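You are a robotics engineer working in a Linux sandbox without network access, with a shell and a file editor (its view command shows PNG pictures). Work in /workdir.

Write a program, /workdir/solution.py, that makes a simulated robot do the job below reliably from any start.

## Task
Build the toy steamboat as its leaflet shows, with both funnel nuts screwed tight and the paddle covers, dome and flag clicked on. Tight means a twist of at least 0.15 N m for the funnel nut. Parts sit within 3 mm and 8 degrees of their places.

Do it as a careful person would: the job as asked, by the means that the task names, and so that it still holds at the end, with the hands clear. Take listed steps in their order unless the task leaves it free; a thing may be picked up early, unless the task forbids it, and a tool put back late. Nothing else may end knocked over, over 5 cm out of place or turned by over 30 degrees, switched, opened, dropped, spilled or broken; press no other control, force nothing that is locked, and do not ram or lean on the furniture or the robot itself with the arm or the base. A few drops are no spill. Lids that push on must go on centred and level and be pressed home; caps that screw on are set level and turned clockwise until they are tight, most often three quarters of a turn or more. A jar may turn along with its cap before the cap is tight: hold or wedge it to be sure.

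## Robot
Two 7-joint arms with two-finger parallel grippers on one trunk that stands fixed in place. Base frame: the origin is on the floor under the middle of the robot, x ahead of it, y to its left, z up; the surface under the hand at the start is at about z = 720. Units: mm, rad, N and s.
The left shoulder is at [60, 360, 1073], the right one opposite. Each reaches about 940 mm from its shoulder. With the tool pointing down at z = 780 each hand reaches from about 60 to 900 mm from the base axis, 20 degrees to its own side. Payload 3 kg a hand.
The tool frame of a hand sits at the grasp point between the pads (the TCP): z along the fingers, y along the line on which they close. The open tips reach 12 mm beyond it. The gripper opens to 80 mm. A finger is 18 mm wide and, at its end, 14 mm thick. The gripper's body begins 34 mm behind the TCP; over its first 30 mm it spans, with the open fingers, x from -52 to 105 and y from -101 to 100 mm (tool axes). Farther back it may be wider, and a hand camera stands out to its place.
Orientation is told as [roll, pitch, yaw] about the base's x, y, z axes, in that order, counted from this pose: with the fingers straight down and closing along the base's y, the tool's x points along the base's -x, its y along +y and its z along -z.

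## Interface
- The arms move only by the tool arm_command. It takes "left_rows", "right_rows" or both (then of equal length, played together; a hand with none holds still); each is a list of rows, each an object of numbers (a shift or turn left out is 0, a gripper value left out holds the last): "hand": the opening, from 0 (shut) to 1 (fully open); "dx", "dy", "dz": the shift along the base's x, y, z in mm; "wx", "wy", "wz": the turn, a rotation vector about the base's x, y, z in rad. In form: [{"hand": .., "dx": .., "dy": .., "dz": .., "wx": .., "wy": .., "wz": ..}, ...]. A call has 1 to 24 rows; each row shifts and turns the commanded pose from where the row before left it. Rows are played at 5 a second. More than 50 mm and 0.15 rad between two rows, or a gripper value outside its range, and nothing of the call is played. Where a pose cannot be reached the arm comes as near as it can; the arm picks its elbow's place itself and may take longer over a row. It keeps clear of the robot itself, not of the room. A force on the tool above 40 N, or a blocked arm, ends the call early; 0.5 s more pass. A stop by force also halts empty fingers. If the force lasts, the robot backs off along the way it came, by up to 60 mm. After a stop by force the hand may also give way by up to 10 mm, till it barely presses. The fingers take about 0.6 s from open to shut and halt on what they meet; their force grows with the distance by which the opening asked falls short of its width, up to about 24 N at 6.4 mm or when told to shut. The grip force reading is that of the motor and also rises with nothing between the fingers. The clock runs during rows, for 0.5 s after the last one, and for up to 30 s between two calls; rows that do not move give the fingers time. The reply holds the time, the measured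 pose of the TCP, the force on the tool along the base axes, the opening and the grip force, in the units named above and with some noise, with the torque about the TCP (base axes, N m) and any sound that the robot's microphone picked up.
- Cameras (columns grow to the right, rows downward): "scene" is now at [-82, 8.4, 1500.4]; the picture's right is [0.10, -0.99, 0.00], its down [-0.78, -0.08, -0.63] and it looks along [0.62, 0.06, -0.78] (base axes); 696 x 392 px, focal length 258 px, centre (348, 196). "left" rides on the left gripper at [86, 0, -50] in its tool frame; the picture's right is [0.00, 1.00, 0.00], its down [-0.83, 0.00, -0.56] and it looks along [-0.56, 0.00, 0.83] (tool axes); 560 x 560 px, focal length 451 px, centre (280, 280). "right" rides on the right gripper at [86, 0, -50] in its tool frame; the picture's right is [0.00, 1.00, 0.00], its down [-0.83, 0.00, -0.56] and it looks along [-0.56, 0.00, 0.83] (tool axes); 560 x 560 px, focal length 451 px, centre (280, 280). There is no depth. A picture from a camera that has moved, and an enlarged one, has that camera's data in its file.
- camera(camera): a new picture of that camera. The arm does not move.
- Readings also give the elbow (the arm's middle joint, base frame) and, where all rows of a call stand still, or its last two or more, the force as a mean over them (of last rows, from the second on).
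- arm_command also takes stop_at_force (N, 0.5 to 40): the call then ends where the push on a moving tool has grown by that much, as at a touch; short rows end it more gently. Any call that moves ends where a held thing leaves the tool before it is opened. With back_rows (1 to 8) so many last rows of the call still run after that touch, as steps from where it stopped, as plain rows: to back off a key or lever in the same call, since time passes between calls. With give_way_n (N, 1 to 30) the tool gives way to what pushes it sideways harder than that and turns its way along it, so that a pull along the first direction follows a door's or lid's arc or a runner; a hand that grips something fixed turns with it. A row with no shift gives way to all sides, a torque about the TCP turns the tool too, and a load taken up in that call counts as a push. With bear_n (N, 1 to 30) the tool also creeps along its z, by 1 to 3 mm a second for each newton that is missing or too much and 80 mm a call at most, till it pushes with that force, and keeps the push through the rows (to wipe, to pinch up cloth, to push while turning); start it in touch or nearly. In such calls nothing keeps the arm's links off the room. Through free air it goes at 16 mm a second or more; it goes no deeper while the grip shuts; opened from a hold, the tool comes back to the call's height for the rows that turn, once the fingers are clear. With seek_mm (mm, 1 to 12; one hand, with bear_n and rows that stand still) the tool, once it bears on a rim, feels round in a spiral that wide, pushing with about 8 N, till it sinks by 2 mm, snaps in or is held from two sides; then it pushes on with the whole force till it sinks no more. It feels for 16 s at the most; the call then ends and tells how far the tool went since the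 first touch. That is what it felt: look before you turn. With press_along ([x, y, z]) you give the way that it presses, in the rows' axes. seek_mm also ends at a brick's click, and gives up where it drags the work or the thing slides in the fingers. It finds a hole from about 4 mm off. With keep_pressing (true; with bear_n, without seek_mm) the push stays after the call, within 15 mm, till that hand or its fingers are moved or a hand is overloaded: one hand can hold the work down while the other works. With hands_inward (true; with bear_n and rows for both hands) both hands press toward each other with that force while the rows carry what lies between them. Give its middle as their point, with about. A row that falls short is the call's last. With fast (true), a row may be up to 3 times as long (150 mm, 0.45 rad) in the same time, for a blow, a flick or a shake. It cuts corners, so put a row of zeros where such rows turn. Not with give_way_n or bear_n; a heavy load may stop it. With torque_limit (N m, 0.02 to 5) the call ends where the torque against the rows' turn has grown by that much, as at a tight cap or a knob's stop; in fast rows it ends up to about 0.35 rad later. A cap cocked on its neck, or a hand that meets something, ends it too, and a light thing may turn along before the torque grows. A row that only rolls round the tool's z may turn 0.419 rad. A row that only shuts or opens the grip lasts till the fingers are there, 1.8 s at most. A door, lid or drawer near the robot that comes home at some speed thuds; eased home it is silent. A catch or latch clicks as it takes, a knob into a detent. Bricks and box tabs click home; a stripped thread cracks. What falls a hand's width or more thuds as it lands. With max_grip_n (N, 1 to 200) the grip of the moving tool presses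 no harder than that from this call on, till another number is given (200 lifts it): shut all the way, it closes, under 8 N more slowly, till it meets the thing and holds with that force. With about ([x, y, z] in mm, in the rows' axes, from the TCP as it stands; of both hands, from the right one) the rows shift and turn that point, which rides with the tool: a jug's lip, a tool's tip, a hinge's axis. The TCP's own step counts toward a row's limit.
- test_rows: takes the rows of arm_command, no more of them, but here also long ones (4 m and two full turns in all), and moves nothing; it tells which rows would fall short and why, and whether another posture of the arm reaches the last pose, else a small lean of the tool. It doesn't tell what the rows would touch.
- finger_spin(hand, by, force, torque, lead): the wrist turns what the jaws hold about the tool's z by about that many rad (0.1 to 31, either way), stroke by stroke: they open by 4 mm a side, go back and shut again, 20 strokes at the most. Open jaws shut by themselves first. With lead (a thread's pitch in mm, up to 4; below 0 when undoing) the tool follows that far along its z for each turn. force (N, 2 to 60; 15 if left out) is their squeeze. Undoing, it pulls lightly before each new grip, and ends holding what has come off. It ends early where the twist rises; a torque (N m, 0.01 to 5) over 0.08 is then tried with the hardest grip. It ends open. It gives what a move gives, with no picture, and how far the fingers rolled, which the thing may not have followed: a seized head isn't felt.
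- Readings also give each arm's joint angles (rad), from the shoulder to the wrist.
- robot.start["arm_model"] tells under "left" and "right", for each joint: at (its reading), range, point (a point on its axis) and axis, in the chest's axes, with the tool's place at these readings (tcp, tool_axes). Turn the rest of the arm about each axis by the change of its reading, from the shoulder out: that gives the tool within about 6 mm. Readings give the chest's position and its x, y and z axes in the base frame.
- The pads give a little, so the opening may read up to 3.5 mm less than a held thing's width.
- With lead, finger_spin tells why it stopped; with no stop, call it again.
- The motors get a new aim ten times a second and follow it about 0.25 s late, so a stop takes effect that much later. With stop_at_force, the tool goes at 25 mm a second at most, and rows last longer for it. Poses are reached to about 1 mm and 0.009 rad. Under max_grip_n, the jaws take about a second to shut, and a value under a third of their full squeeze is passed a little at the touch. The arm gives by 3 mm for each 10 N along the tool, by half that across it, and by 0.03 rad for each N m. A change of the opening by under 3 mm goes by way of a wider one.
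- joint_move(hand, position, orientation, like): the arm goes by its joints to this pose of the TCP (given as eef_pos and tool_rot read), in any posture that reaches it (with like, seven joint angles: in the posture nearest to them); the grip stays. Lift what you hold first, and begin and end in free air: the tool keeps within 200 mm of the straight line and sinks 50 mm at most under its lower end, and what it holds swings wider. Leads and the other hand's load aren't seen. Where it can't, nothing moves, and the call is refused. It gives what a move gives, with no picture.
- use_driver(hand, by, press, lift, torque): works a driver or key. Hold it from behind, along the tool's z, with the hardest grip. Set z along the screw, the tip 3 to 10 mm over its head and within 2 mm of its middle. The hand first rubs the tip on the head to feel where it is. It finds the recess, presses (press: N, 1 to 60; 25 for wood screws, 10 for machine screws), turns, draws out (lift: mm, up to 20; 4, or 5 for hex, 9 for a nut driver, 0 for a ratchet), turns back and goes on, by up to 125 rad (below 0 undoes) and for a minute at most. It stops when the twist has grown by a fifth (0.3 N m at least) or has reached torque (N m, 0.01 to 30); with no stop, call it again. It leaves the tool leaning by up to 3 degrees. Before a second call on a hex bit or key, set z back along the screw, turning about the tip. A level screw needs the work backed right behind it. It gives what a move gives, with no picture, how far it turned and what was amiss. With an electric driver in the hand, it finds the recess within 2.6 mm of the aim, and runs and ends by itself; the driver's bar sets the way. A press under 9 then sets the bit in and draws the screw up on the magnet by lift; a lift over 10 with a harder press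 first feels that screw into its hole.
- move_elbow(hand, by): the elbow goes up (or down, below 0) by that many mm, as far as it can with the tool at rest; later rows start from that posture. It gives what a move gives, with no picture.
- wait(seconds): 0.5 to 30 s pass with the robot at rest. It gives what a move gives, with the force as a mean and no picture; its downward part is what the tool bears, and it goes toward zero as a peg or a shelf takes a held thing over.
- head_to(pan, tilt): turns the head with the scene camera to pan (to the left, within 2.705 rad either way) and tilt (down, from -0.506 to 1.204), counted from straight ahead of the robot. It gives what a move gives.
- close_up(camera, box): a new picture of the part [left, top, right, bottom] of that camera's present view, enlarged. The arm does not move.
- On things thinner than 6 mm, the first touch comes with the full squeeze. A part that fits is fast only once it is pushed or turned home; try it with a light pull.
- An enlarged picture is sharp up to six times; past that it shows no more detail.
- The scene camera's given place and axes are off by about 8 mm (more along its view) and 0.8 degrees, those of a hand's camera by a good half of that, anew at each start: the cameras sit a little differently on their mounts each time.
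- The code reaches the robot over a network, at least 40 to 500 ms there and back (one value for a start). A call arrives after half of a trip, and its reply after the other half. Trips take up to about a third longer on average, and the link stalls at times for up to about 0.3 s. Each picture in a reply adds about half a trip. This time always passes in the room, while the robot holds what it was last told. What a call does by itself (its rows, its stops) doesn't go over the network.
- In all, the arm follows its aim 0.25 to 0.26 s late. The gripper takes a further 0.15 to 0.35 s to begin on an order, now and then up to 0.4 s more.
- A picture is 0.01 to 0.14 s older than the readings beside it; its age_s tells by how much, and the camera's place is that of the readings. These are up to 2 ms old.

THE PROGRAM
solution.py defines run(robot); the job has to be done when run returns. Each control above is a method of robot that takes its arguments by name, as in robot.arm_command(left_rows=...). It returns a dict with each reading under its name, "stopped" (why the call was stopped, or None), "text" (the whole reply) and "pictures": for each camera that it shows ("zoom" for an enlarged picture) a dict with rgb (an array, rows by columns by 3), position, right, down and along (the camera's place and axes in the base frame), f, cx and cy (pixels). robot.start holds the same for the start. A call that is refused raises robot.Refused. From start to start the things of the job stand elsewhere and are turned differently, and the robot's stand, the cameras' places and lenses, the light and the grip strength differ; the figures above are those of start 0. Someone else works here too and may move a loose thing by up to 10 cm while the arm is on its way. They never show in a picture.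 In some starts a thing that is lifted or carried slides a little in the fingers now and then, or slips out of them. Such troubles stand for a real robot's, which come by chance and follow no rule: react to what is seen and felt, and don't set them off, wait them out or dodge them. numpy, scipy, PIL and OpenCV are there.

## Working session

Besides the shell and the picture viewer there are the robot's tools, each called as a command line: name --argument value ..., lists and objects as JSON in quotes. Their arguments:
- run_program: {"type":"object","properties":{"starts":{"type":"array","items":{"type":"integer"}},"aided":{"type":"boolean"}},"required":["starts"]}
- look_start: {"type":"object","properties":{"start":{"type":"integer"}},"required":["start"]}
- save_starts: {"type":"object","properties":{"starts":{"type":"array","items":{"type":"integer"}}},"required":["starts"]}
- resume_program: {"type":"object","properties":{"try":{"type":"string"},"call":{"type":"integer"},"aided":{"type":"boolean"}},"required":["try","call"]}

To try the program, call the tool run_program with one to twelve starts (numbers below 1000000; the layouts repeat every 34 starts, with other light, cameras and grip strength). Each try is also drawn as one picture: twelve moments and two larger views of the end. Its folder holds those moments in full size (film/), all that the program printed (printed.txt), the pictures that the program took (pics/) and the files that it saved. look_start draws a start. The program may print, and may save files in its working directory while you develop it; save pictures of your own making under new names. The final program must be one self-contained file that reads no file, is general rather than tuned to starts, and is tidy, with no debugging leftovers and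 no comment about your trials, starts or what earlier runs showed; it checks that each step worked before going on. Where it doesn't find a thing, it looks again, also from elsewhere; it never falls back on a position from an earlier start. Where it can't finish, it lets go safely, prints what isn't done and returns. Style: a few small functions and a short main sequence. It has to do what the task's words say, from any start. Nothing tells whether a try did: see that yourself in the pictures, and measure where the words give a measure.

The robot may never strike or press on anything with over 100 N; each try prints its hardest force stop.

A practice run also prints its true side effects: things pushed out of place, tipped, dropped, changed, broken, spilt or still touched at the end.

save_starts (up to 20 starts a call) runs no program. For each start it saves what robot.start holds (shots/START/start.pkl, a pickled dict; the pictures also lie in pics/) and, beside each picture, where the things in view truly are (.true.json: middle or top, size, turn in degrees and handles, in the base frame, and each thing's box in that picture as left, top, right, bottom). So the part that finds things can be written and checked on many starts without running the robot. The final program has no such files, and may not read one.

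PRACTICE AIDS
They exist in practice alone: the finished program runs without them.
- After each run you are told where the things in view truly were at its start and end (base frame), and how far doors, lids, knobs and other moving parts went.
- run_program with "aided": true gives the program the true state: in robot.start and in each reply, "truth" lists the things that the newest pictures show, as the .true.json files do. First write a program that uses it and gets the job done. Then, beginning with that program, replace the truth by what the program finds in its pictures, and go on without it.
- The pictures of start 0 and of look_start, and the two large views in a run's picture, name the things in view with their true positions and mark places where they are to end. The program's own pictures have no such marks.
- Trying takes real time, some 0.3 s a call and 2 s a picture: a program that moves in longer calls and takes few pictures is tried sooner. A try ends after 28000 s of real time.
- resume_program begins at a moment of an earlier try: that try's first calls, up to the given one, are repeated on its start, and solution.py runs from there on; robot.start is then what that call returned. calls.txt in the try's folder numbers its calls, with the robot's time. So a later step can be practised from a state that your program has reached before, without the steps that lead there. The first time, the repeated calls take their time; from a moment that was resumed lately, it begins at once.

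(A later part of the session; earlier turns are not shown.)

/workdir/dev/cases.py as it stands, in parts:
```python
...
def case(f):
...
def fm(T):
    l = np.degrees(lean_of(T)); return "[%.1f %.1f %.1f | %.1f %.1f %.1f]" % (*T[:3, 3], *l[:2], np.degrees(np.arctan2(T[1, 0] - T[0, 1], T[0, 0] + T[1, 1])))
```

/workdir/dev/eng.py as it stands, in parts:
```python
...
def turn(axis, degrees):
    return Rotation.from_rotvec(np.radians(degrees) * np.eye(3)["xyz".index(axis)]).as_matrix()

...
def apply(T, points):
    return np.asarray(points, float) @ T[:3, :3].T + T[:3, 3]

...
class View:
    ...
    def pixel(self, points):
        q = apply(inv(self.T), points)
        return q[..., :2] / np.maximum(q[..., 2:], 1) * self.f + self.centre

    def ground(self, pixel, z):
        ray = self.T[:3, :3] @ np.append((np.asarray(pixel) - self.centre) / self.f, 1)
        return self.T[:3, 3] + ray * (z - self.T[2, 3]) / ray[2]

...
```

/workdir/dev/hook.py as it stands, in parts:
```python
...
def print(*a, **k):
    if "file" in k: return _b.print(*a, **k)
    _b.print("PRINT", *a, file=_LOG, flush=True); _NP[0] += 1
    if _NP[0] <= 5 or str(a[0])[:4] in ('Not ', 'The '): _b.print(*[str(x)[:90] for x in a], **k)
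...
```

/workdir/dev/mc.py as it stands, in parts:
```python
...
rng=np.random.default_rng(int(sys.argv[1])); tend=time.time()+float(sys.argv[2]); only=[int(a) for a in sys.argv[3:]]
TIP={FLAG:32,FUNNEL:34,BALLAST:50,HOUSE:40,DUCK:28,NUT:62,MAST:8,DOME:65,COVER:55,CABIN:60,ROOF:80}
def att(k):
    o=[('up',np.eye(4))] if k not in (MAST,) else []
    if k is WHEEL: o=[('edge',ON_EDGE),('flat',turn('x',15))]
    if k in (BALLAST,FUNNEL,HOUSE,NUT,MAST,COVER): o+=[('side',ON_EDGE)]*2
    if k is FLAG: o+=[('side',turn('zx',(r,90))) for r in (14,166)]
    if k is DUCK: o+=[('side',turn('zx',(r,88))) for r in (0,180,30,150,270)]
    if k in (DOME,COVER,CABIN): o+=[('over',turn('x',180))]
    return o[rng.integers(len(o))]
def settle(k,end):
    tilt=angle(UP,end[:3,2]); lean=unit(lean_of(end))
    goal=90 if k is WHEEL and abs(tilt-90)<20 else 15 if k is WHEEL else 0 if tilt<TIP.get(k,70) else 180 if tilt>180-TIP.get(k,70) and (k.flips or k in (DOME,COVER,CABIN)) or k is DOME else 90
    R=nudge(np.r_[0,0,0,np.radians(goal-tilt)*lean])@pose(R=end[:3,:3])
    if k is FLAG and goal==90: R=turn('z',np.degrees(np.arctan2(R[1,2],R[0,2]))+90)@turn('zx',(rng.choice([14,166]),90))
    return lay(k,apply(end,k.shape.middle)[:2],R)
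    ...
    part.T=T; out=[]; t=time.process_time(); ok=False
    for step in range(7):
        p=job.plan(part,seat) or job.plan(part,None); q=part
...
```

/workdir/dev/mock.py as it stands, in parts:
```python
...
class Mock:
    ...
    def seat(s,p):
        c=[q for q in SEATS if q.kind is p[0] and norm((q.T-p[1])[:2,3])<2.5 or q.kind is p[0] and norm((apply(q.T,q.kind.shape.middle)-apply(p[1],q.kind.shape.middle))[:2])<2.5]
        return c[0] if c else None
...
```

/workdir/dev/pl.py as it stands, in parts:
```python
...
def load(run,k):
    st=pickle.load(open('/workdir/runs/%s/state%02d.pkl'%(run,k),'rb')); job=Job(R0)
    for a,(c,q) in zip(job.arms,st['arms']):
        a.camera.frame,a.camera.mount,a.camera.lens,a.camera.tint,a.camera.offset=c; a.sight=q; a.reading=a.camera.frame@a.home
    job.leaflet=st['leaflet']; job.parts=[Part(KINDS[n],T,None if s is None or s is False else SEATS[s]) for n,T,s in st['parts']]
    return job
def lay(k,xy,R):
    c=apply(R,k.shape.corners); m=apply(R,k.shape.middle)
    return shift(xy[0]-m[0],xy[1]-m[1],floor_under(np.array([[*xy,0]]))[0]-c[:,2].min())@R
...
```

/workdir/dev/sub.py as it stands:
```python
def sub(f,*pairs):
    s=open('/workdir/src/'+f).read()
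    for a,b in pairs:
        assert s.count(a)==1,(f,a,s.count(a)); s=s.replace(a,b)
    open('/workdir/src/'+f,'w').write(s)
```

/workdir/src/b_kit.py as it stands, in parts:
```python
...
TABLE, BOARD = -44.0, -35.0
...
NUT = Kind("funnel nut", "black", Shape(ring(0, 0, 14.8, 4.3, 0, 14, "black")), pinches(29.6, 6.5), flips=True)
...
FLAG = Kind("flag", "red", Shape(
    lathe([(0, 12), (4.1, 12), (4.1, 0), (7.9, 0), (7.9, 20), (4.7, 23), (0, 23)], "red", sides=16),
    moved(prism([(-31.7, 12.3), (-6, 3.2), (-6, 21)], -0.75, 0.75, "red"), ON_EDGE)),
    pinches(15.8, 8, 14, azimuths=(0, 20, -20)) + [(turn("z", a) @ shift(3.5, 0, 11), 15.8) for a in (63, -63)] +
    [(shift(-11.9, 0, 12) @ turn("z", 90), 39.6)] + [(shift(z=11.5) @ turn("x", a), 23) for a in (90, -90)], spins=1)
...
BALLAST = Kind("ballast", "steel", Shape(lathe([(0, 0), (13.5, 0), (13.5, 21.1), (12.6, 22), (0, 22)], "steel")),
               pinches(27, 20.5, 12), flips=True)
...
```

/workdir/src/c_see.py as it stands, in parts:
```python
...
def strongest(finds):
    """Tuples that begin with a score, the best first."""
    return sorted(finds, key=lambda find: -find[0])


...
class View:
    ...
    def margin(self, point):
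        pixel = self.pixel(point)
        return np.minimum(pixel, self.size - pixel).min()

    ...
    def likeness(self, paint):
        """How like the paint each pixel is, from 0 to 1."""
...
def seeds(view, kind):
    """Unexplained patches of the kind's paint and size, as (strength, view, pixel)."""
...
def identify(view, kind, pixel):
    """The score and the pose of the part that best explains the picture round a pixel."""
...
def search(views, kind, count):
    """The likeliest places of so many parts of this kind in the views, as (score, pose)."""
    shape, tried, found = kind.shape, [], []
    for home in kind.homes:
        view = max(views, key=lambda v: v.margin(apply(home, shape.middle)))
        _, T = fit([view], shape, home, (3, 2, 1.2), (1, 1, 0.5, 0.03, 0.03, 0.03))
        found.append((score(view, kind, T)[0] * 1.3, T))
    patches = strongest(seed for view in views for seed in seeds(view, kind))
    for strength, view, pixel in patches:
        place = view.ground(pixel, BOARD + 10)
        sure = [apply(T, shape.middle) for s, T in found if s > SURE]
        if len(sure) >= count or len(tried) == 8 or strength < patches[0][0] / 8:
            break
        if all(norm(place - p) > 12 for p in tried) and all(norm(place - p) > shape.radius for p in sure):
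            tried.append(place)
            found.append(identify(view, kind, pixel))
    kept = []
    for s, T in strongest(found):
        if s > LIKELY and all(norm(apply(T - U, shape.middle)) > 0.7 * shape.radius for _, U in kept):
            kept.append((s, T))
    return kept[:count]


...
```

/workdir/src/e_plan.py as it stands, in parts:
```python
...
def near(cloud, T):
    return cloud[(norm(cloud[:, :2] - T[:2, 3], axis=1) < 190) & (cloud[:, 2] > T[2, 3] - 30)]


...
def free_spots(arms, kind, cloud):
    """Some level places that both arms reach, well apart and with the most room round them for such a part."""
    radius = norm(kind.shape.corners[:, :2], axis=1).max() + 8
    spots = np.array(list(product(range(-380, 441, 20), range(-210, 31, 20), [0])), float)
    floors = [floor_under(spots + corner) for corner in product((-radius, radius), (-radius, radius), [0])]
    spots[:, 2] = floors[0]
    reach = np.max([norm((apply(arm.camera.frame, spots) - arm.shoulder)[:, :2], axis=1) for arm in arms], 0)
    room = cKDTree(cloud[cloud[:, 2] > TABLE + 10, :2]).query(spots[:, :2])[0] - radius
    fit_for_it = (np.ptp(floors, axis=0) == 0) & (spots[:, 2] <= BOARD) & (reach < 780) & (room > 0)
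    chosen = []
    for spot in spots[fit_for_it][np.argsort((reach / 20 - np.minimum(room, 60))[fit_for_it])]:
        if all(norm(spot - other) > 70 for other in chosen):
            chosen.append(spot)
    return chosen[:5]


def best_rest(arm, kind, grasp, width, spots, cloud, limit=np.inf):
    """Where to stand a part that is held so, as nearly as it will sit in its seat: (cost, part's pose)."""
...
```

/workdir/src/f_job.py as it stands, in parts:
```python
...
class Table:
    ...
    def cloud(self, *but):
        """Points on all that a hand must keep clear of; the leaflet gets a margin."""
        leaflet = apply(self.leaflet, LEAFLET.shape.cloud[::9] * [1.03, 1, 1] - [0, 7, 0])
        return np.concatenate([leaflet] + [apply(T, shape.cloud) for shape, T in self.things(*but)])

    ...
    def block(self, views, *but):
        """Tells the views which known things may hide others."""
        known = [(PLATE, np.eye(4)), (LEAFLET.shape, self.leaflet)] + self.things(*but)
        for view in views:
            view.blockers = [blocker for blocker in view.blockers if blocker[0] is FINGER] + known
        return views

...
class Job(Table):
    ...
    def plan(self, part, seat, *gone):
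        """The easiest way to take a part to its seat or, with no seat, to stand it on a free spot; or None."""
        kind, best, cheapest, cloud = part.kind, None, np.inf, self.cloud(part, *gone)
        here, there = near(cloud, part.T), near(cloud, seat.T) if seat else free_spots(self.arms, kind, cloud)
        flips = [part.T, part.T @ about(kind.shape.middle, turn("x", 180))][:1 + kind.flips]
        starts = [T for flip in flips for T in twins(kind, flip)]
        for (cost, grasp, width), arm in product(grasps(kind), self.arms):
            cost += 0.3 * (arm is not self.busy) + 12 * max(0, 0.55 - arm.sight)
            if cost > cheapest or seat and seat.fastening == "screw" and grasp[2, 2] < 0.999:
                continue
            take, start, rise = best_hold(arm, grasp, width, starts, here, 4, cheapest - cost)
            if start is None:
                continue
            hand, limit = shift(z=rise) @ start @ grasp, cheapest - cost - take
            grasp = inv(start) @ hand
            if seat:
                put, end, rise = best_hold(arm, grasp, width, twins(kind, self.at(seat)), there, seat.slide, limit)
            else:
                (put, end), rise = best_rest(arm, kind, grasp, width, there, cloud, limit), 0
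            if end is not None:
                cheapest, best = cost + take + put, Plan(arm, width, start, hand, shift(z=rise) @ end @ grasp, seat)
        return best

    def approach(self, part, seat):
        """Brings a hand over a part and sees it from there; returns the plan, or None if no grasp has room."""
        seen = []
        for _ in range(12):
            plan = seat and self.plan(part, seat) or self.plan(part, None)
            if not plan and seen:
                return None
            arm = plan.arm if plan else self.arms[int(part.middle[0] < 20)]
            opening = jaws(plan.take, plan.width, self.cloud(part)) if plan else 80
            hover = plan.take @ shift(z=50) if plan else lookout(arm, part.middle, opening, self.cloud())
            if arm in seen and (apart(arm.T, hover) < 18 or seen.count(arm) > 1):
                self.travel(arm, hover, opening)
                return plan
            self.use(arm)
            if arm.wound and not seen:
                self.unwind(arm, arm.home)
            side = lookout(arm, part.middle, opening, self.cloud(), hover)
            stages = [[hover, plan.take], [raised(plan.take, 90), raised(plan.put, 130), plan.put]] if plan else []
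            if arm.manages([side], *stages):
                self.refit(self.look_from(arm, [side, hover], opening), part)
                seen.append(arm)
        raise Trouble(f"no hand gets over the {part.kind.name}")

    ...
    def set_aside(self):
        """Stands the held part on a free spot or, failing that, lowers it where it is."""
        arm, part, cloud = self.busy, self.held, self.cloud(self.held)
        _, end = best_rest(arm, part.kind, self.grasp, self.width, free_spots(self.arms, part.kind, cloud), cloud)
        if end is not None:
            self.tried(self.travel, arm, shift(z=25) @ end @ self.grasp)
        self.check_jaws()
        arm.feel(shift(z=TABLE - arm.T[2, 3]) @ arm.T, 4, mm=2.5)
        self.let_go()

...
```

View /workdir/runs/021_start11/film.png

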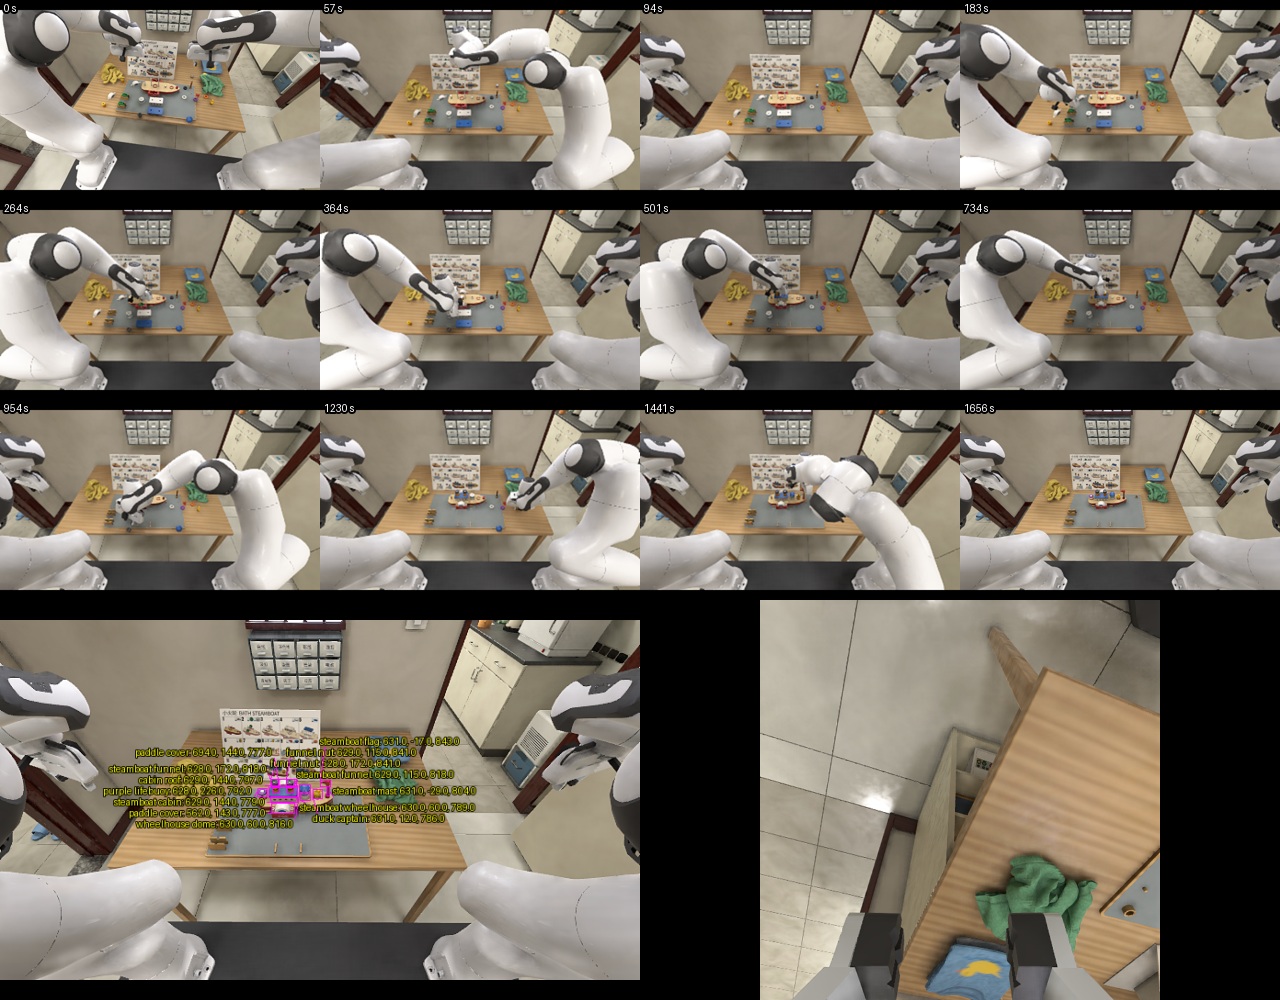

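```bash
cd /workdir; export OMP_NUM_THREADS=1; cat dev/lib.py | head -40; cat > /tmp/t19.py <<'P'
exec(open('/workdir/dev/pl.py').read())
ims=[]
for n,kind,P in ((0,NUT,(-65,-262,-32)),(36,NUT,(-65,-262,-32)),(0,BALLAST,(304,198,-33)),(1,BALLAST,(304,198,-33))):
    c=case('/workdir/runs/021_start11/case%03d.pkl'%n); P=np.array(P,float)
    job=load('021_start11',0 if n<5 else 10); job.parts=[p for p in job.parts if p.kind is not kind]; job.block(c['views'])
    ss=strongest(s for v in c['views'] for s in seeds(v,kind))
    print(n,kind.name,[(round(float(s),2),*v.ground(p,BOARD+10)[:2].round().astype(int).tolist()) for s,v,p in ss[:14]])
    v=max(c['views'],key=lambda v:v.margin(P)); px=v.pixel(P); s,T=identify(v,kind,px); print('  at truth',round(s,2),fm(T))
    x,y=px.astype(int); h=60; im=cv2.copyMakeBorder(v.rgb,h,h,h,h,0)[y:y+2*h,x:x+2*h,::-1]; lk=cv2.copyMakeBorder(v.likeness(kind.paint),h,h,h,h,0)[y:y+2*h,x:x+2*h]
    ims.append(np.vstack([cv2.resize(im,(240,240)),cv2.resize(np.dstack([lk*255]*3).astype(np.uint8),(240,240))]))
cv2.imwrite('/workdir/m.png',np.hstack(ims))
P
python /tmp/t19.py
```

```text
import glob,pickle,sys,json,time
exec(''.join(open(f).read() for f in sorted(glob.glob('/workdir/src/*.py'))))
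np.set_printoptions(suppress=True,precision=2,linewidth=200)
def draw(v,items,count=900,crop=None,size=None,col=(0,255,0),text=None):
    im=v.rgb[:,:,::-1].copy(); U=[v.outline(sh,T,count)[1] for sh,T in items]; U=np.concatenate(U+[np.zeros((0,2))]); k=1; o=np.zeros(2)
    if crop and len(U):
        c=(U.max(0)+U.min(0))/2; h=(U.max(0)-U.min(0)).max()/2*crop; o=c-h; k=size/(2*h)
        im=cv2.warpAffine(im,np.array([[k,0,-k*o[0]],[0,k,-k*o[1]]]),(size,size),flags=cv2.INTER_CUBIC)
    for u in (U-o)*k: cv2.circle(im,tuple(np.round(u*8).astype(int)),5,col,-1,cv2.LINE_AA,3)
    if text: cv2.putText(im,text,(2,11),0,.4,(0,0,0),3); cv2.putText(im,text,(2,11),0,.4,(0,255,255),1)
    return im
def mont(ims,cols,out='/workdir/m.png',scale=1):
    h=max(i.shape[0] for i in ims); w=max(i.shape[1] for i in ims)
    M=np.zeros((-(-len(ims)//cols)*h,cols*w,3),np.uint8)
    for k,i in enumerate(ims):
        r,c=divmod(k,cols); M[r*h:r*h+i.shape[0],c*w:c*w+i.shape[1]]=i
    cv2.imwrite(out,M if scale==1 else cv2.resize(M,None,fx=scale,fy=scale,interpolation=cv2.INTER_AREA))
RUNS=sorted(glob.glob('/workdir/runs/010_*'))+sorted(glob.glob('/workdir/runs/008_*'))
I4=np.eye(4)
def gfit(build,x,views,reaches=(3,1.5,.8,.5),count=500):
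    x=np.array(x,float)
    for reach in reaches:
        sh,T=build(x); rows=[]; P=[build(x+e*1e-2) for e in np.eye(len(x))]
        for v in views:
            pts,uv,ac=v.outline(sh,T,count)
            if len(pts)<5: continue
            a,b=sh.ends[:,0],sh.ends[:,1]; w=b-a
            t=np.clip(((pts[:,None]-a)*w).sum(2)/(w*w).sum(1),0,1); d=norm(a+t[...,None]*w-pts[:,None],axis=2); k=d.argmin(1); t=t[np.arange(len(k)),k][:,None]
            base=v.pixel(apply(T,a[k]+t*w[k]))
            J=np.stack([((v.pixel(apply(T2,s2.ends[k,0]*(1-t)+t*s2.ends[k,1]))-base)*ac).sum(1)/1e-2 for s2,T2 in P],1)
            rows.append(v.evidence(J,apply(T,pts),uv,ac,reach))
        st,q=align(rows,reach,np.zeros(len(x)),np.full(len(x),10.)); x+=st
    return x,q
def scene(run,tags=('tile',)):
    L=pickle.load(open(run+'/log.pkl','rb')); cam=Camera(None,'scene',None)
    cam.frame,cam.mount,cam.lens,cam.tint=pickle.load(open('/tmp/scenecal.pkl','rb'))[run]
    return cam,[View(cam,l['pic']) for l in L[:-1] if l['tag'] in tags],L[-1]
def loadpic(f):
    j=json.load(open(f[:-4]+'.json')); j['rgb']=cv2.imread(f)[:,:,::-1].copy(); return j
0 funnel nut [(0.44, 245, 35), (0.37, 58, -67), (0.35, 179, -28), (0.34, -92, -49), (0.33, 181, -26), (0.32, -89, -48), (0.3, 377, 152), (0.3, -198, -162), (0.3, 110, -59), (0.29, 395, 101), (0.28, -89, -51), (0.26, -65, -274), (0.26, 477, 157), (0.25, 427, 7)]
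  at truth 0.37 [-65.5 -259.1 -38.9 | 20.1 -1.5 2.7]
36 funnel nut [(0.35, 182, -31), (0.35, 183, -29), (0.34, 58, -67), (0.33, -89, -48), (0.32, 110, -62), (0.32, -89, -48), (0.31, -4, -101), (0.29, 395, 101), (0.28, 377, 156), (0.27, -89, -50), (0.26, 477, 157), (0.26, 427, 7), (0.25, -65, -274), (0.21, -77, -186)]
  at truth 0.41 [-65.7 -259.3 -38.9 | 20.1 -1.4 1.5]
0 ballast [(0.26, 164, 65), (0.25, -218, -163), (0.23, -90, -46), (0.22, 307, 60), (0.22, -174, -241), (0.22, -209, -241), (0.22, -93, -42), (0.21, -120, 63), (0.21, -200, 67), (0.2, 305, 200), (0.2, 175, -25), (0.18, 53, -68), (0.18, -117, 67), (0.17, -93, -47)]
  at truth 0.49 [304.6 198.5 -43.7 | 1.4 0.3 -86.3]
1 ballast [(0.26, 164, 65), (0.26, -218, -163), (0.23, -212, -241), (0.23, -91, -46), (0.22, -174, -241), (0.21, -93, -42), (0.21, -200, 67), (0.21, -120, 63), (0.2, 305, 200), (0.19, 307, 60), (0.18, -68, -272), (0.18, -116, 63), (0.17, -93, -46), (0.16, 52, -67)]
  at truth 0.47 [304.7 198.5 -43.9 | 0.3 0.1 4.3]
```

View /workdir/m.png

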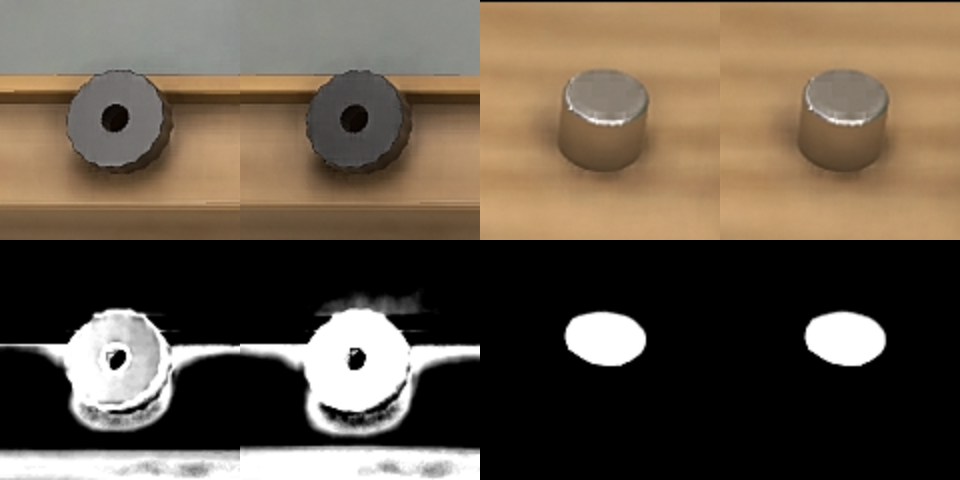

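```bash
cd /workdir; grep -B14 -A3 "could not be picked" runs/021_start7/log.txt | cut -c1-170; echo; grep -B8 -A2 "cover slipped" runs/021_start7/log.txt | cut -c1-190; echo;  grep -B9 -A1 "hand met" runs/021_start19/log.txt | cut -c1-170;  sed -n '/== seat 12/,/== seat 13/p' runs/021_start19/log.txt | grep -v "^   #" | grep -v NONE | cut -c1-160
```

```text
 plan paddle wheel seat  left take [-211.0 -128.0 16.7 | -0.0 0.0 -0] put [-0.2 66.1 16.2 | 0.0 -0.0 -0] w16 0.2s
   #89 166s l 4 [-210.6 -128.0 66.6 | 0.3 0.2 -0] F[-0.2 -0.6  0.4] o32.1   
   #90 167s l 5 [-210.4 -128.1 46.2 | -0.1 -0.1 -0] F[-0.9 -0.4 -0.1] o32.1 stop=5  
   #91 168s l 1 [-210.4 -128.0 46.2 | -0.1 -0.2 -0] F[ 0.  -0.2  0.4] o32.1 stop=5  
   #92 169s l 1 [-210.4 -128.0 46.2 | -0.1 -0.2 -0] F[-0.2  0.9 -0.2] o32.1 stop=5  
   #93 170s l 1 [-211.8 -128.0 47.2 | -0.0 -0.2 -0] F[-0.4  0.2  0.3] o32.1 stop=5  
   #94 171s l 1 [-211.5 -128.0 46.3 | -0.1 -0.2 -0] F[ 0.1 -0.3  0.9] o32.1 stop=5  
   #95 174s l 8 [-211.5 -127.4 17.5 | -0.1 0.3 -0] F[ 0.2 -0.3 -0.1] o32.1 stop=5 q[ 0.1  0.2  0.   2.9 -0.1  0.1 -1.3]  
   #96 175s l 1 [-211.5 -128.9 16.5 | -0.1 0.3 -0] F[-0.4  0.7  0. ] o32.1 stop=5  
   #97 176s l 1 [-210.0 -127.7 16.7 | 0.3 0.1 -0] F[-0.  -0.4 -0.7] o32.1 stop=5  
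   #98 176s l 1 [-211.0 -128.1 17.3 | 0.3 0.1 -0] F[ 0.5  0.3 -0.3] o32.1 stop=5  
   #99 178s l 3 [-211.0 -128.0 17.2 | 0.3 0.1 -0] F[-0.   0.7 -0.1] o15.5   
   #100 180s l 8 [-211.3 -128.4 20.8 | 0.3 -0.1 -0] F[ 1.5 -0.5  0.6] o15.5 stop=7 q[ 0.1  0.2  0.   2.9 -0.1  0.1 -1.4] row 3 (left hand): TOUCH 
   #101 181s l 3 [-211.9 -127.6 20.9 | 0.3 -0.1 -0] F[-0.2  0.3  0.3] o32.3   
PRINT the paddle wheel could not be picked up
   #102 184s l 9 [-211.0 -127.4 60.7 | 0.3 -0.1 -0] F[-0.3  0.2 -0.7] o32.3 stop=10 q[ 0.   0.   0.1  2.9 -0.   0.2 -1.4]  
   #104 187s l 8 [-148.8 -129.5 220.8 | 0.0 0.1 45] F[ 0.7 -0.4 -0.4] o32.3  q[ 0.1 -0.5  0.3  2.8  0.2  0.8 -0.6]  
   #105 189s l joint_move [-505.4 -149.7 316.4 | 0.1 -0.4 70] F[-0.4 -1.8 -0.4] o32.3  q[-0.6 -0.5 -0.   2.5  0.   1.1 -1. ]  

   #209 379s l 1 [-281.5 -40.2 8.3 | 0.1 -8.4 -1] F[0.1 0.1 0.2] o46.7 stop=5  
   #210 380s l 1 [-282.3 -41.5 9.3 | 0.1 -8.4 -1] F[ 1.   0.  -0.1] o46.7 stop=5  
   #211 381s l 1 [-282.3 -41.4 9.2 | 0.1 -8.4 -1] F[ 0.  -0.1  0.1] o46.7 stop=5  
   #212 382s l 1 [-283.3 -41.2 9.4 | 0.1 -8.4 -1] F[-0.7 -0.5 -0.1] o46.7 stop=5  
   #213 384s l 8 [-278.8 -39.8 -21.6 | 0.0 -8.4 -1] F[ 0.7 -0.3 -0.1] o46.7 stop=5 q[-0.5  0.5  0.4  2.6 -0.1  0.1 -1.6]  
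   #214 385s l 1 [-278.8 -41.1 -21.7 | 0.1 -8.4 -1] F[-0.   0.3 -0.3] o46.7 stop=5  
   #215 387s l 3 [-278.8 -40.8 -21.5 | 0.1 -8.4 -1] F[ 0.  -0.4  0.6] o30.8   
   #216 389s l 7 [-278.6 -41.7 13.8 | 0.1 -8.4 -1] F[ 0.9 -0.2  0.5] o0.0 stop=7 q[-0.6  0.4  0.5  2.6 -0.1  0.2 -1.7]  
PRINT the paddle cover slipped out of the fingers
   #217 390s l 9 [-278.3 -41.7 13.7 | 0.1 -8.4 -1] F[-0.7  0.3  0.5] o0.0 stop=10 q[-0.6  0.4  0.5  2.6 -0.1  0.2 -1.7] row 1 (left hand): the held thing left the tool; the commanded pose is
   #219 393s l 9 [-150.3 -128.9 220.9 | 0.1 0.3 45] F[ 0.6 -0.2 -0. ] o0.0  q[-0.4 -0.6  0.7  2.8  0.5  0.9 -0.8]  

 plan duck seat  NONE 0.3s
 plan duck aside  right take [366.3 4.5 -20.3 | 2.3 51.8 -23] put [-88.4 -170.4 -9.9 | 0.0 34.0 180] w26 5.2s
   #507 1103s r 8 [405.8 1.7 11.9 | 2.3 51.4 -23] F[-0.4 -0.1  0.8] o34.5  q[-0.6  0.8  0.4  1.9  0.7  1.   1.1]  
   #508 1105s r 6 [389.5 2.8 -2.3 | 2.3 51.9 -23] F[-0.6 -0.9  0.6] o34.5 stop=5  
   #509 1106s r 1 [389.7 2.8 -2.1 | 2.3 51.9 -23] F[-0.4  0.1  0.8] o34.5 stop=5  
   #510 1107s r 1 [389.7 2.8 -2.1 | 2.3 51.9 -23] F[-0.3  0.3  0. ] o34.5 stop=5  
   #511 1107s r 1 [389.7 2.8 -2.1 | 2.3 51.9 -23] F[ 0.5 -0.   0.5] o34.5 stop=5  
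   #512 1108s r 1 [389.7 2.8 -2.1 | 2.3 51.9 -23] F[-0.2 -0.6  0.1] o34.5 stop=5  
   #513 1111s r 8 [368.1 6.7 -17.2 | 2.4 51.4 -23] F[-0.3 -1.5  2.9] o34.8 stop=5 q[-0.6  0.8  0.4  1.9  0.8  0.9  1. ] row 8 (right hand): TOUCH 
PRINT the hand met something on its way to the duck
   #514 1113s r 8 [368.9 4.7 20.4 | 2.3 51.4 -23] F[-0.7  0.3 -0.5] o34.6 stop=10 q[-0.6  0.7  0.4  1.9  0.8  0.9  1.1]  
== seat 12 duck after call 488 cpu 150
 plan duck aside  right take [365.2 0.7 -19.4 | 3.9 35.7 157] put [193.1 -99.8 -12.9 | 45.0 -26.0 -120] w26 1.8s
 refit duck  [343.1 9.1 -32.3 | 24.0 86.7 -63] moved 4.9 sup 0.61 sc 0.87 0.66 img 40
 plan duck aside  right take [365.1 1.8 -21.6 | 22.3 46.0 -10] put [-93.3 -177.7 -10.0 | 17.0 29.4 150] w29 3.9s
 refit duck  [343.6 9.3 -32.3 | 24.0 86.7 -61] moved 2.8 sup 0.55 sc 0.81 0.90 img 41
 plan duck aside  right take [366.3 4.5 -20.3 | 2.3 51.8 -23] put [-88.4 -170.4 -9.9 | 0.0 34.0 180] w26 5.2s
PRINT the hand met something on its way to the duck
survey 42: dome 218 -209 t0; duck 362 0 t89; mast 286 52 t0; orange 285 -54 t0; white  402 -45 t0; purple 301 -254 t29; flag 273 -136 t0 MISSING []
 plan duck aside  right take [364.5 0.1 -23.3 | 16.4 47.6 -7] put [-91.3 -173.0 -10.1 | 0.0 34.0 180] w29 3.8s
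 refit duck  [341.1 7.3 -32.3 | 17.2 88.3 -59] moved 2.9 sup 0.55 sc 0.88 0.91 img 43
 plan duck aside  right take [363.6 1.8 -21.7 | 18.2 47.7 -5] put [-90.4 -173.3 -10.0 | 0.0 34.0 180] w29 4.0s
 plan duck seat  right take [-97.6 -173.0 -11.7 | -0.0 -5.9 -60] put [133.5 1.5 21.9 | 0.0 -0.0 -179] w25 0.3s
 refit duck  [-97.9 -172.5 -35.0 | 0.0 -0.0 122] moved 1.4 sup 0.59 sc 0.82 0.80 img 44
 plan duck seat  right take [-97.9 -172.5 -13.0 | 0.0 -0.0 -58] put [133.5 1.5 21.9 | 0.0 -0.0 -179] w25 0.3s
 in hand duck slip [-0.1 -0.1 0.6 | 0.0 0.0 0] sup 0.66 sc 0.74 img 45
 hull 1.9 0.2 -0.1 0.73
 hull 1.8 -0.1 -0.1 0.85
 INSPECT duck OK off [-0.6  0.2  1.1] astray 0.46 sup 0.54 sc 0.71 0.80 img 46
== seat 13 mast after call 581 cpu 194
```

```bash
cd /workdir; awk '/dragged to/{f=1} f&&/refit/{print; f=0}' runs/021_start5/log.txt | cut -c1-140; export OMP_NUM_THREADS=1; python - <<'P'
exec(open('/workdir/dev/sub.py').read())
sub('c_see.py',("len(tried) == 8 or","len(tried) == 18 or"))
sub('e_plan.py',('''    room = cKDTree(cloud[cloud[:, 2] > TABLE + 10, :2]).query(spots[:, :2])[0] - radius
    fit_for_it = (np.ptp(floors, axis=0) == 0) & (spots[:, 2] <= BOARD) & (reach < 780) & (room > 0)
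    chosen = []
    for spot in spots[fit_for_it][np.argsort((reach / 20 - np.minimum(room, 60))[fit_for_it])]:
''','''    room, room_above = (cKDTree(cloud[cloud[:, 2] > z, :2]).query(spots[:, :2])[0] for z in (TABLE + 10, -10))
    suitable = (np.ptp(floors, axis=0) == 0) & (spots[:, 2] <= BOARD) & (reach < 780) & (room > radius)
    cost, chosen = reach / 20 - np.minimum(room, radius + 50) - np.minimum(room_above, 130) / 2, []
    for spot in spots[suitable][np.argsort(cost[suitable])]:
'''))
sub('f_job.py',('''        here, there = near(cloud, part.T), near(cloud, seat.T) if seat else free_spots(self.arms, kind, cloud)
''','''        here = near(cloud, part.T)
        there = near(cloud, seat.T) if seat else free_spots(self.arms, kind, self.cloud(*gone))
'''),('''        arm, part, cloud = self.busy, self.held, self.cloud(self.held)
        _, end = best_rest(arm, part.kind, self.grasp, self.width, free_spots(self.arms, part.kind, cloud), cloud)
''','''        arm, kind = self.busy, self.held.kind
        spots = free_spots(self.arms, kind, self.cloud())
        _, end = best_rest(arm, kind, self.grasp, self.width, spots, self.cloud(self.held))
'''))
s=open('/workdir/dev/mc.py').read()
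s=s.replace("TIP={FLAG:32","TIP={FLAG:28").replace("(14,166)","(12,168)").replace("[14,166]","[12,168]").replace("range(7)","range(12)")
open('/workdir/dev/mc.py','w').write(s)
P
python - <<'P'
exec(open('/workdir/dev/pl.py').read())
for r in (12,-12,168,192):
    T=lay(FLAG,(0,-150),turn('zx',(r,90))); print(r,apply(T,[[-31.7,0,12.3],[0,0,10]])[:,2])
P
```

```text
 refit ballast  [311.7 -0.1 -36.4 | -0.0 0.0 -7] moved 43.6 sup 0.60 sc 0.74 0.65 img 2
 refit paddle cover  [-223.9 140.5 -24.1 | 173.2 2.0 -88] moved 16.7 sup 0.35 sc 0.63 0.53 img 13
 refit funnel nut  [-71.8 -199.0 -36.7 | -0.0 0.0 3] moved 33.4 sup 0.61 sc 0.51 0.12 img 37
 refit duck  [233.4 -61.5 -23.2 | 38.8 -81.2 115] moved 19.2 sup 0.54 sc 0.86 0.84 img 48
 refit dome  [416.4 -165.4 -45.1 | -0.0 0.0 -89] moved 36.7 sup 0.55 sc 0.85 0.88 img 57
 refit flag  [276.5 -265.0 -36.3 | 1.9 -90.0 -95] moved 32.2 sup 0.57 sc 0.84 0.88 img 62
 refit white lifebuoy  [97.2 -268.3 -44.7 | 0.0 0.0 9] moved 2.0 sup 0.48 sc 0.94 0.76 img 94
12 [-33.75 -27.16]
-12 [-20.57 -27.16]
168 [-33.75 -27.16]
192 [-20.57 -27.16]
```

```bash
cd /workdir; grep -B5 "dragged to" runs/021_start5/log.txt | grep -v "^--" | sed 's/q\[[^]]*\]//' | cut -c1-130 | head -32
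```

```text
TEST DRAG ballast [311.2  -1.6 -24. ]
   #62 109s r 20 [311.4 -7.1 31.7 | 25.2 -0.0 -90] F[0.4 0.1 0.1] o0.1    
   #63 113s r 18 [310.4 -7.9 1.8 | 25.2 -0.0 -90] F[-0.3 -0.4 -0.3] o0.1 stop=3  row 14 (right hand): TOUCH 
   #64 117s r 16 [346.4 21.1 1.4 | 25.2 -0.0 -90] F[-0.7 -0.5  0.5] o0.1 bear=4   
   #65 118s r 2 [346.2 20.7 40.6 | 25.2 -0.0 -90] F[-0.2 -0.1  0.5] o0.1   
  dragged to [345.7  27.3 -24. ]
   #171 283s l 11 [-254.8 148.1 24.7 | 0.2 -0.2 30] F[-0.   0.1 -0. ] o0.3    
   #172 287s l 18 [-254.5 147.3 -7.8 | 0.2 -0.2 30] F[0.4 0.5 0.2] o0.3 stop=3  row 16 (left hand): TOUCH 
   #173 290s l 16 [-209.9 147.8 -7.7 | 0.3 -0.1 30] F[-1.1 -0.6  5. ] o0.3 bear=4   
   #174 292s l 2 [-209.9 147.8 -7.1 | 0.2 -0.2 30] F[ 0.5 -0.2 -0.1] o0.3   
   #175 293s l 2 [-210.9 146.8 33.0 | 0.0 -0.2 30] F[-0.1  0.5 -0. ] o0.3   
  dragged to [-210.   147.7  -32.2]
   #443 735s l joint_move [-604.7 -200.0 316.9 | 0.1 -0.3 70] F[ 0.8  0.3 -0.1] o45.5    
   #445 740s r 20 [-81.3 -210.4 26.0 | -0.2 -0.0 120] F[-0.1 -0.6  0.6] o0.1    
   #446 744s r 18 [-80.6 -208.0 -9.2 | -0.1 0.0 120] F[-0.3  0.6 -0.4] o0.1 stop=3  row 17 (right hand): TOUCH 
   #447 748s r 16 [-44.0 -178.9 -7.3 | -0.2 -0.0 120] F[-0.5 -0.1  0.6] o0.1 bear=4   
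   #448 749s r 2 [-44.1 -179.5 31.7 | -0.1 0.0 120] F[-0.1  0.6  0.8] o0.1   
  dragged to [ -44.7 -179.5  -28. ]
TEST DRAG duck [249.6 -69.3 -14.1]
   #561 1235s r 16 [250.9 -65.4 52.2 | 0.1 0.3 150] F[-0.3 -1.2  0.8] o0.0    
   #562 1239s r 18 [251.2 -65.6 20.0 | 0.2 -0.2 150] F[-0.  -1.1  1.5] o0.0 stop=3  row 15 (right hand): TOUCH 
   #563 1243s r 16 [209.5 -82.3 13.4 | 0.2 -0.2 150] F[-0.3  0.9  0.1] o0.0 bear=4   
   #564 1244s r 2 [210.3 -82.5 52.8 | 0.1 -0.2 150] F[ 0.5 -0.9  0. ] o0.0   
  dragged to [207.3 -84.7 -14.1]
TEST DRAG dome [ 424.9 -168.1  -33.8]
   #670 1423s r 5 [426.5 -167.2 21.8 | -0.0 0.1 -180] F[ 0.2  0.1 -0.2] o0.0   
   #671 1427s r 18 [427.1 -167.5 -13.8 | -0.0 0.1 -180] F[-1.  -0.3  0.9] o0.0 stop=3  row 17 (right hand): TOUCH 
   #672 1430s r 16 [382.5 -167.5 -20.5 | 0.1 0.1 -180] F[0.2 0.3 0.3] o0.0 bear=4   
   #673 1432s r 2 [381.5 -167.3 19.2 | 0.1 0.1 -180] F[-0.   0.   0.4] o0.0   
  dragged to [ 379.9 -168.1  -33.8]
TEST DRAG flag [ 277.7 -254.4  -31.6]
   #728 1508s l 4 [277.9 -265.5 26.4 | 0.2 0.0 -90] F[-0.4 -0.2  0.1] o0.1   
```

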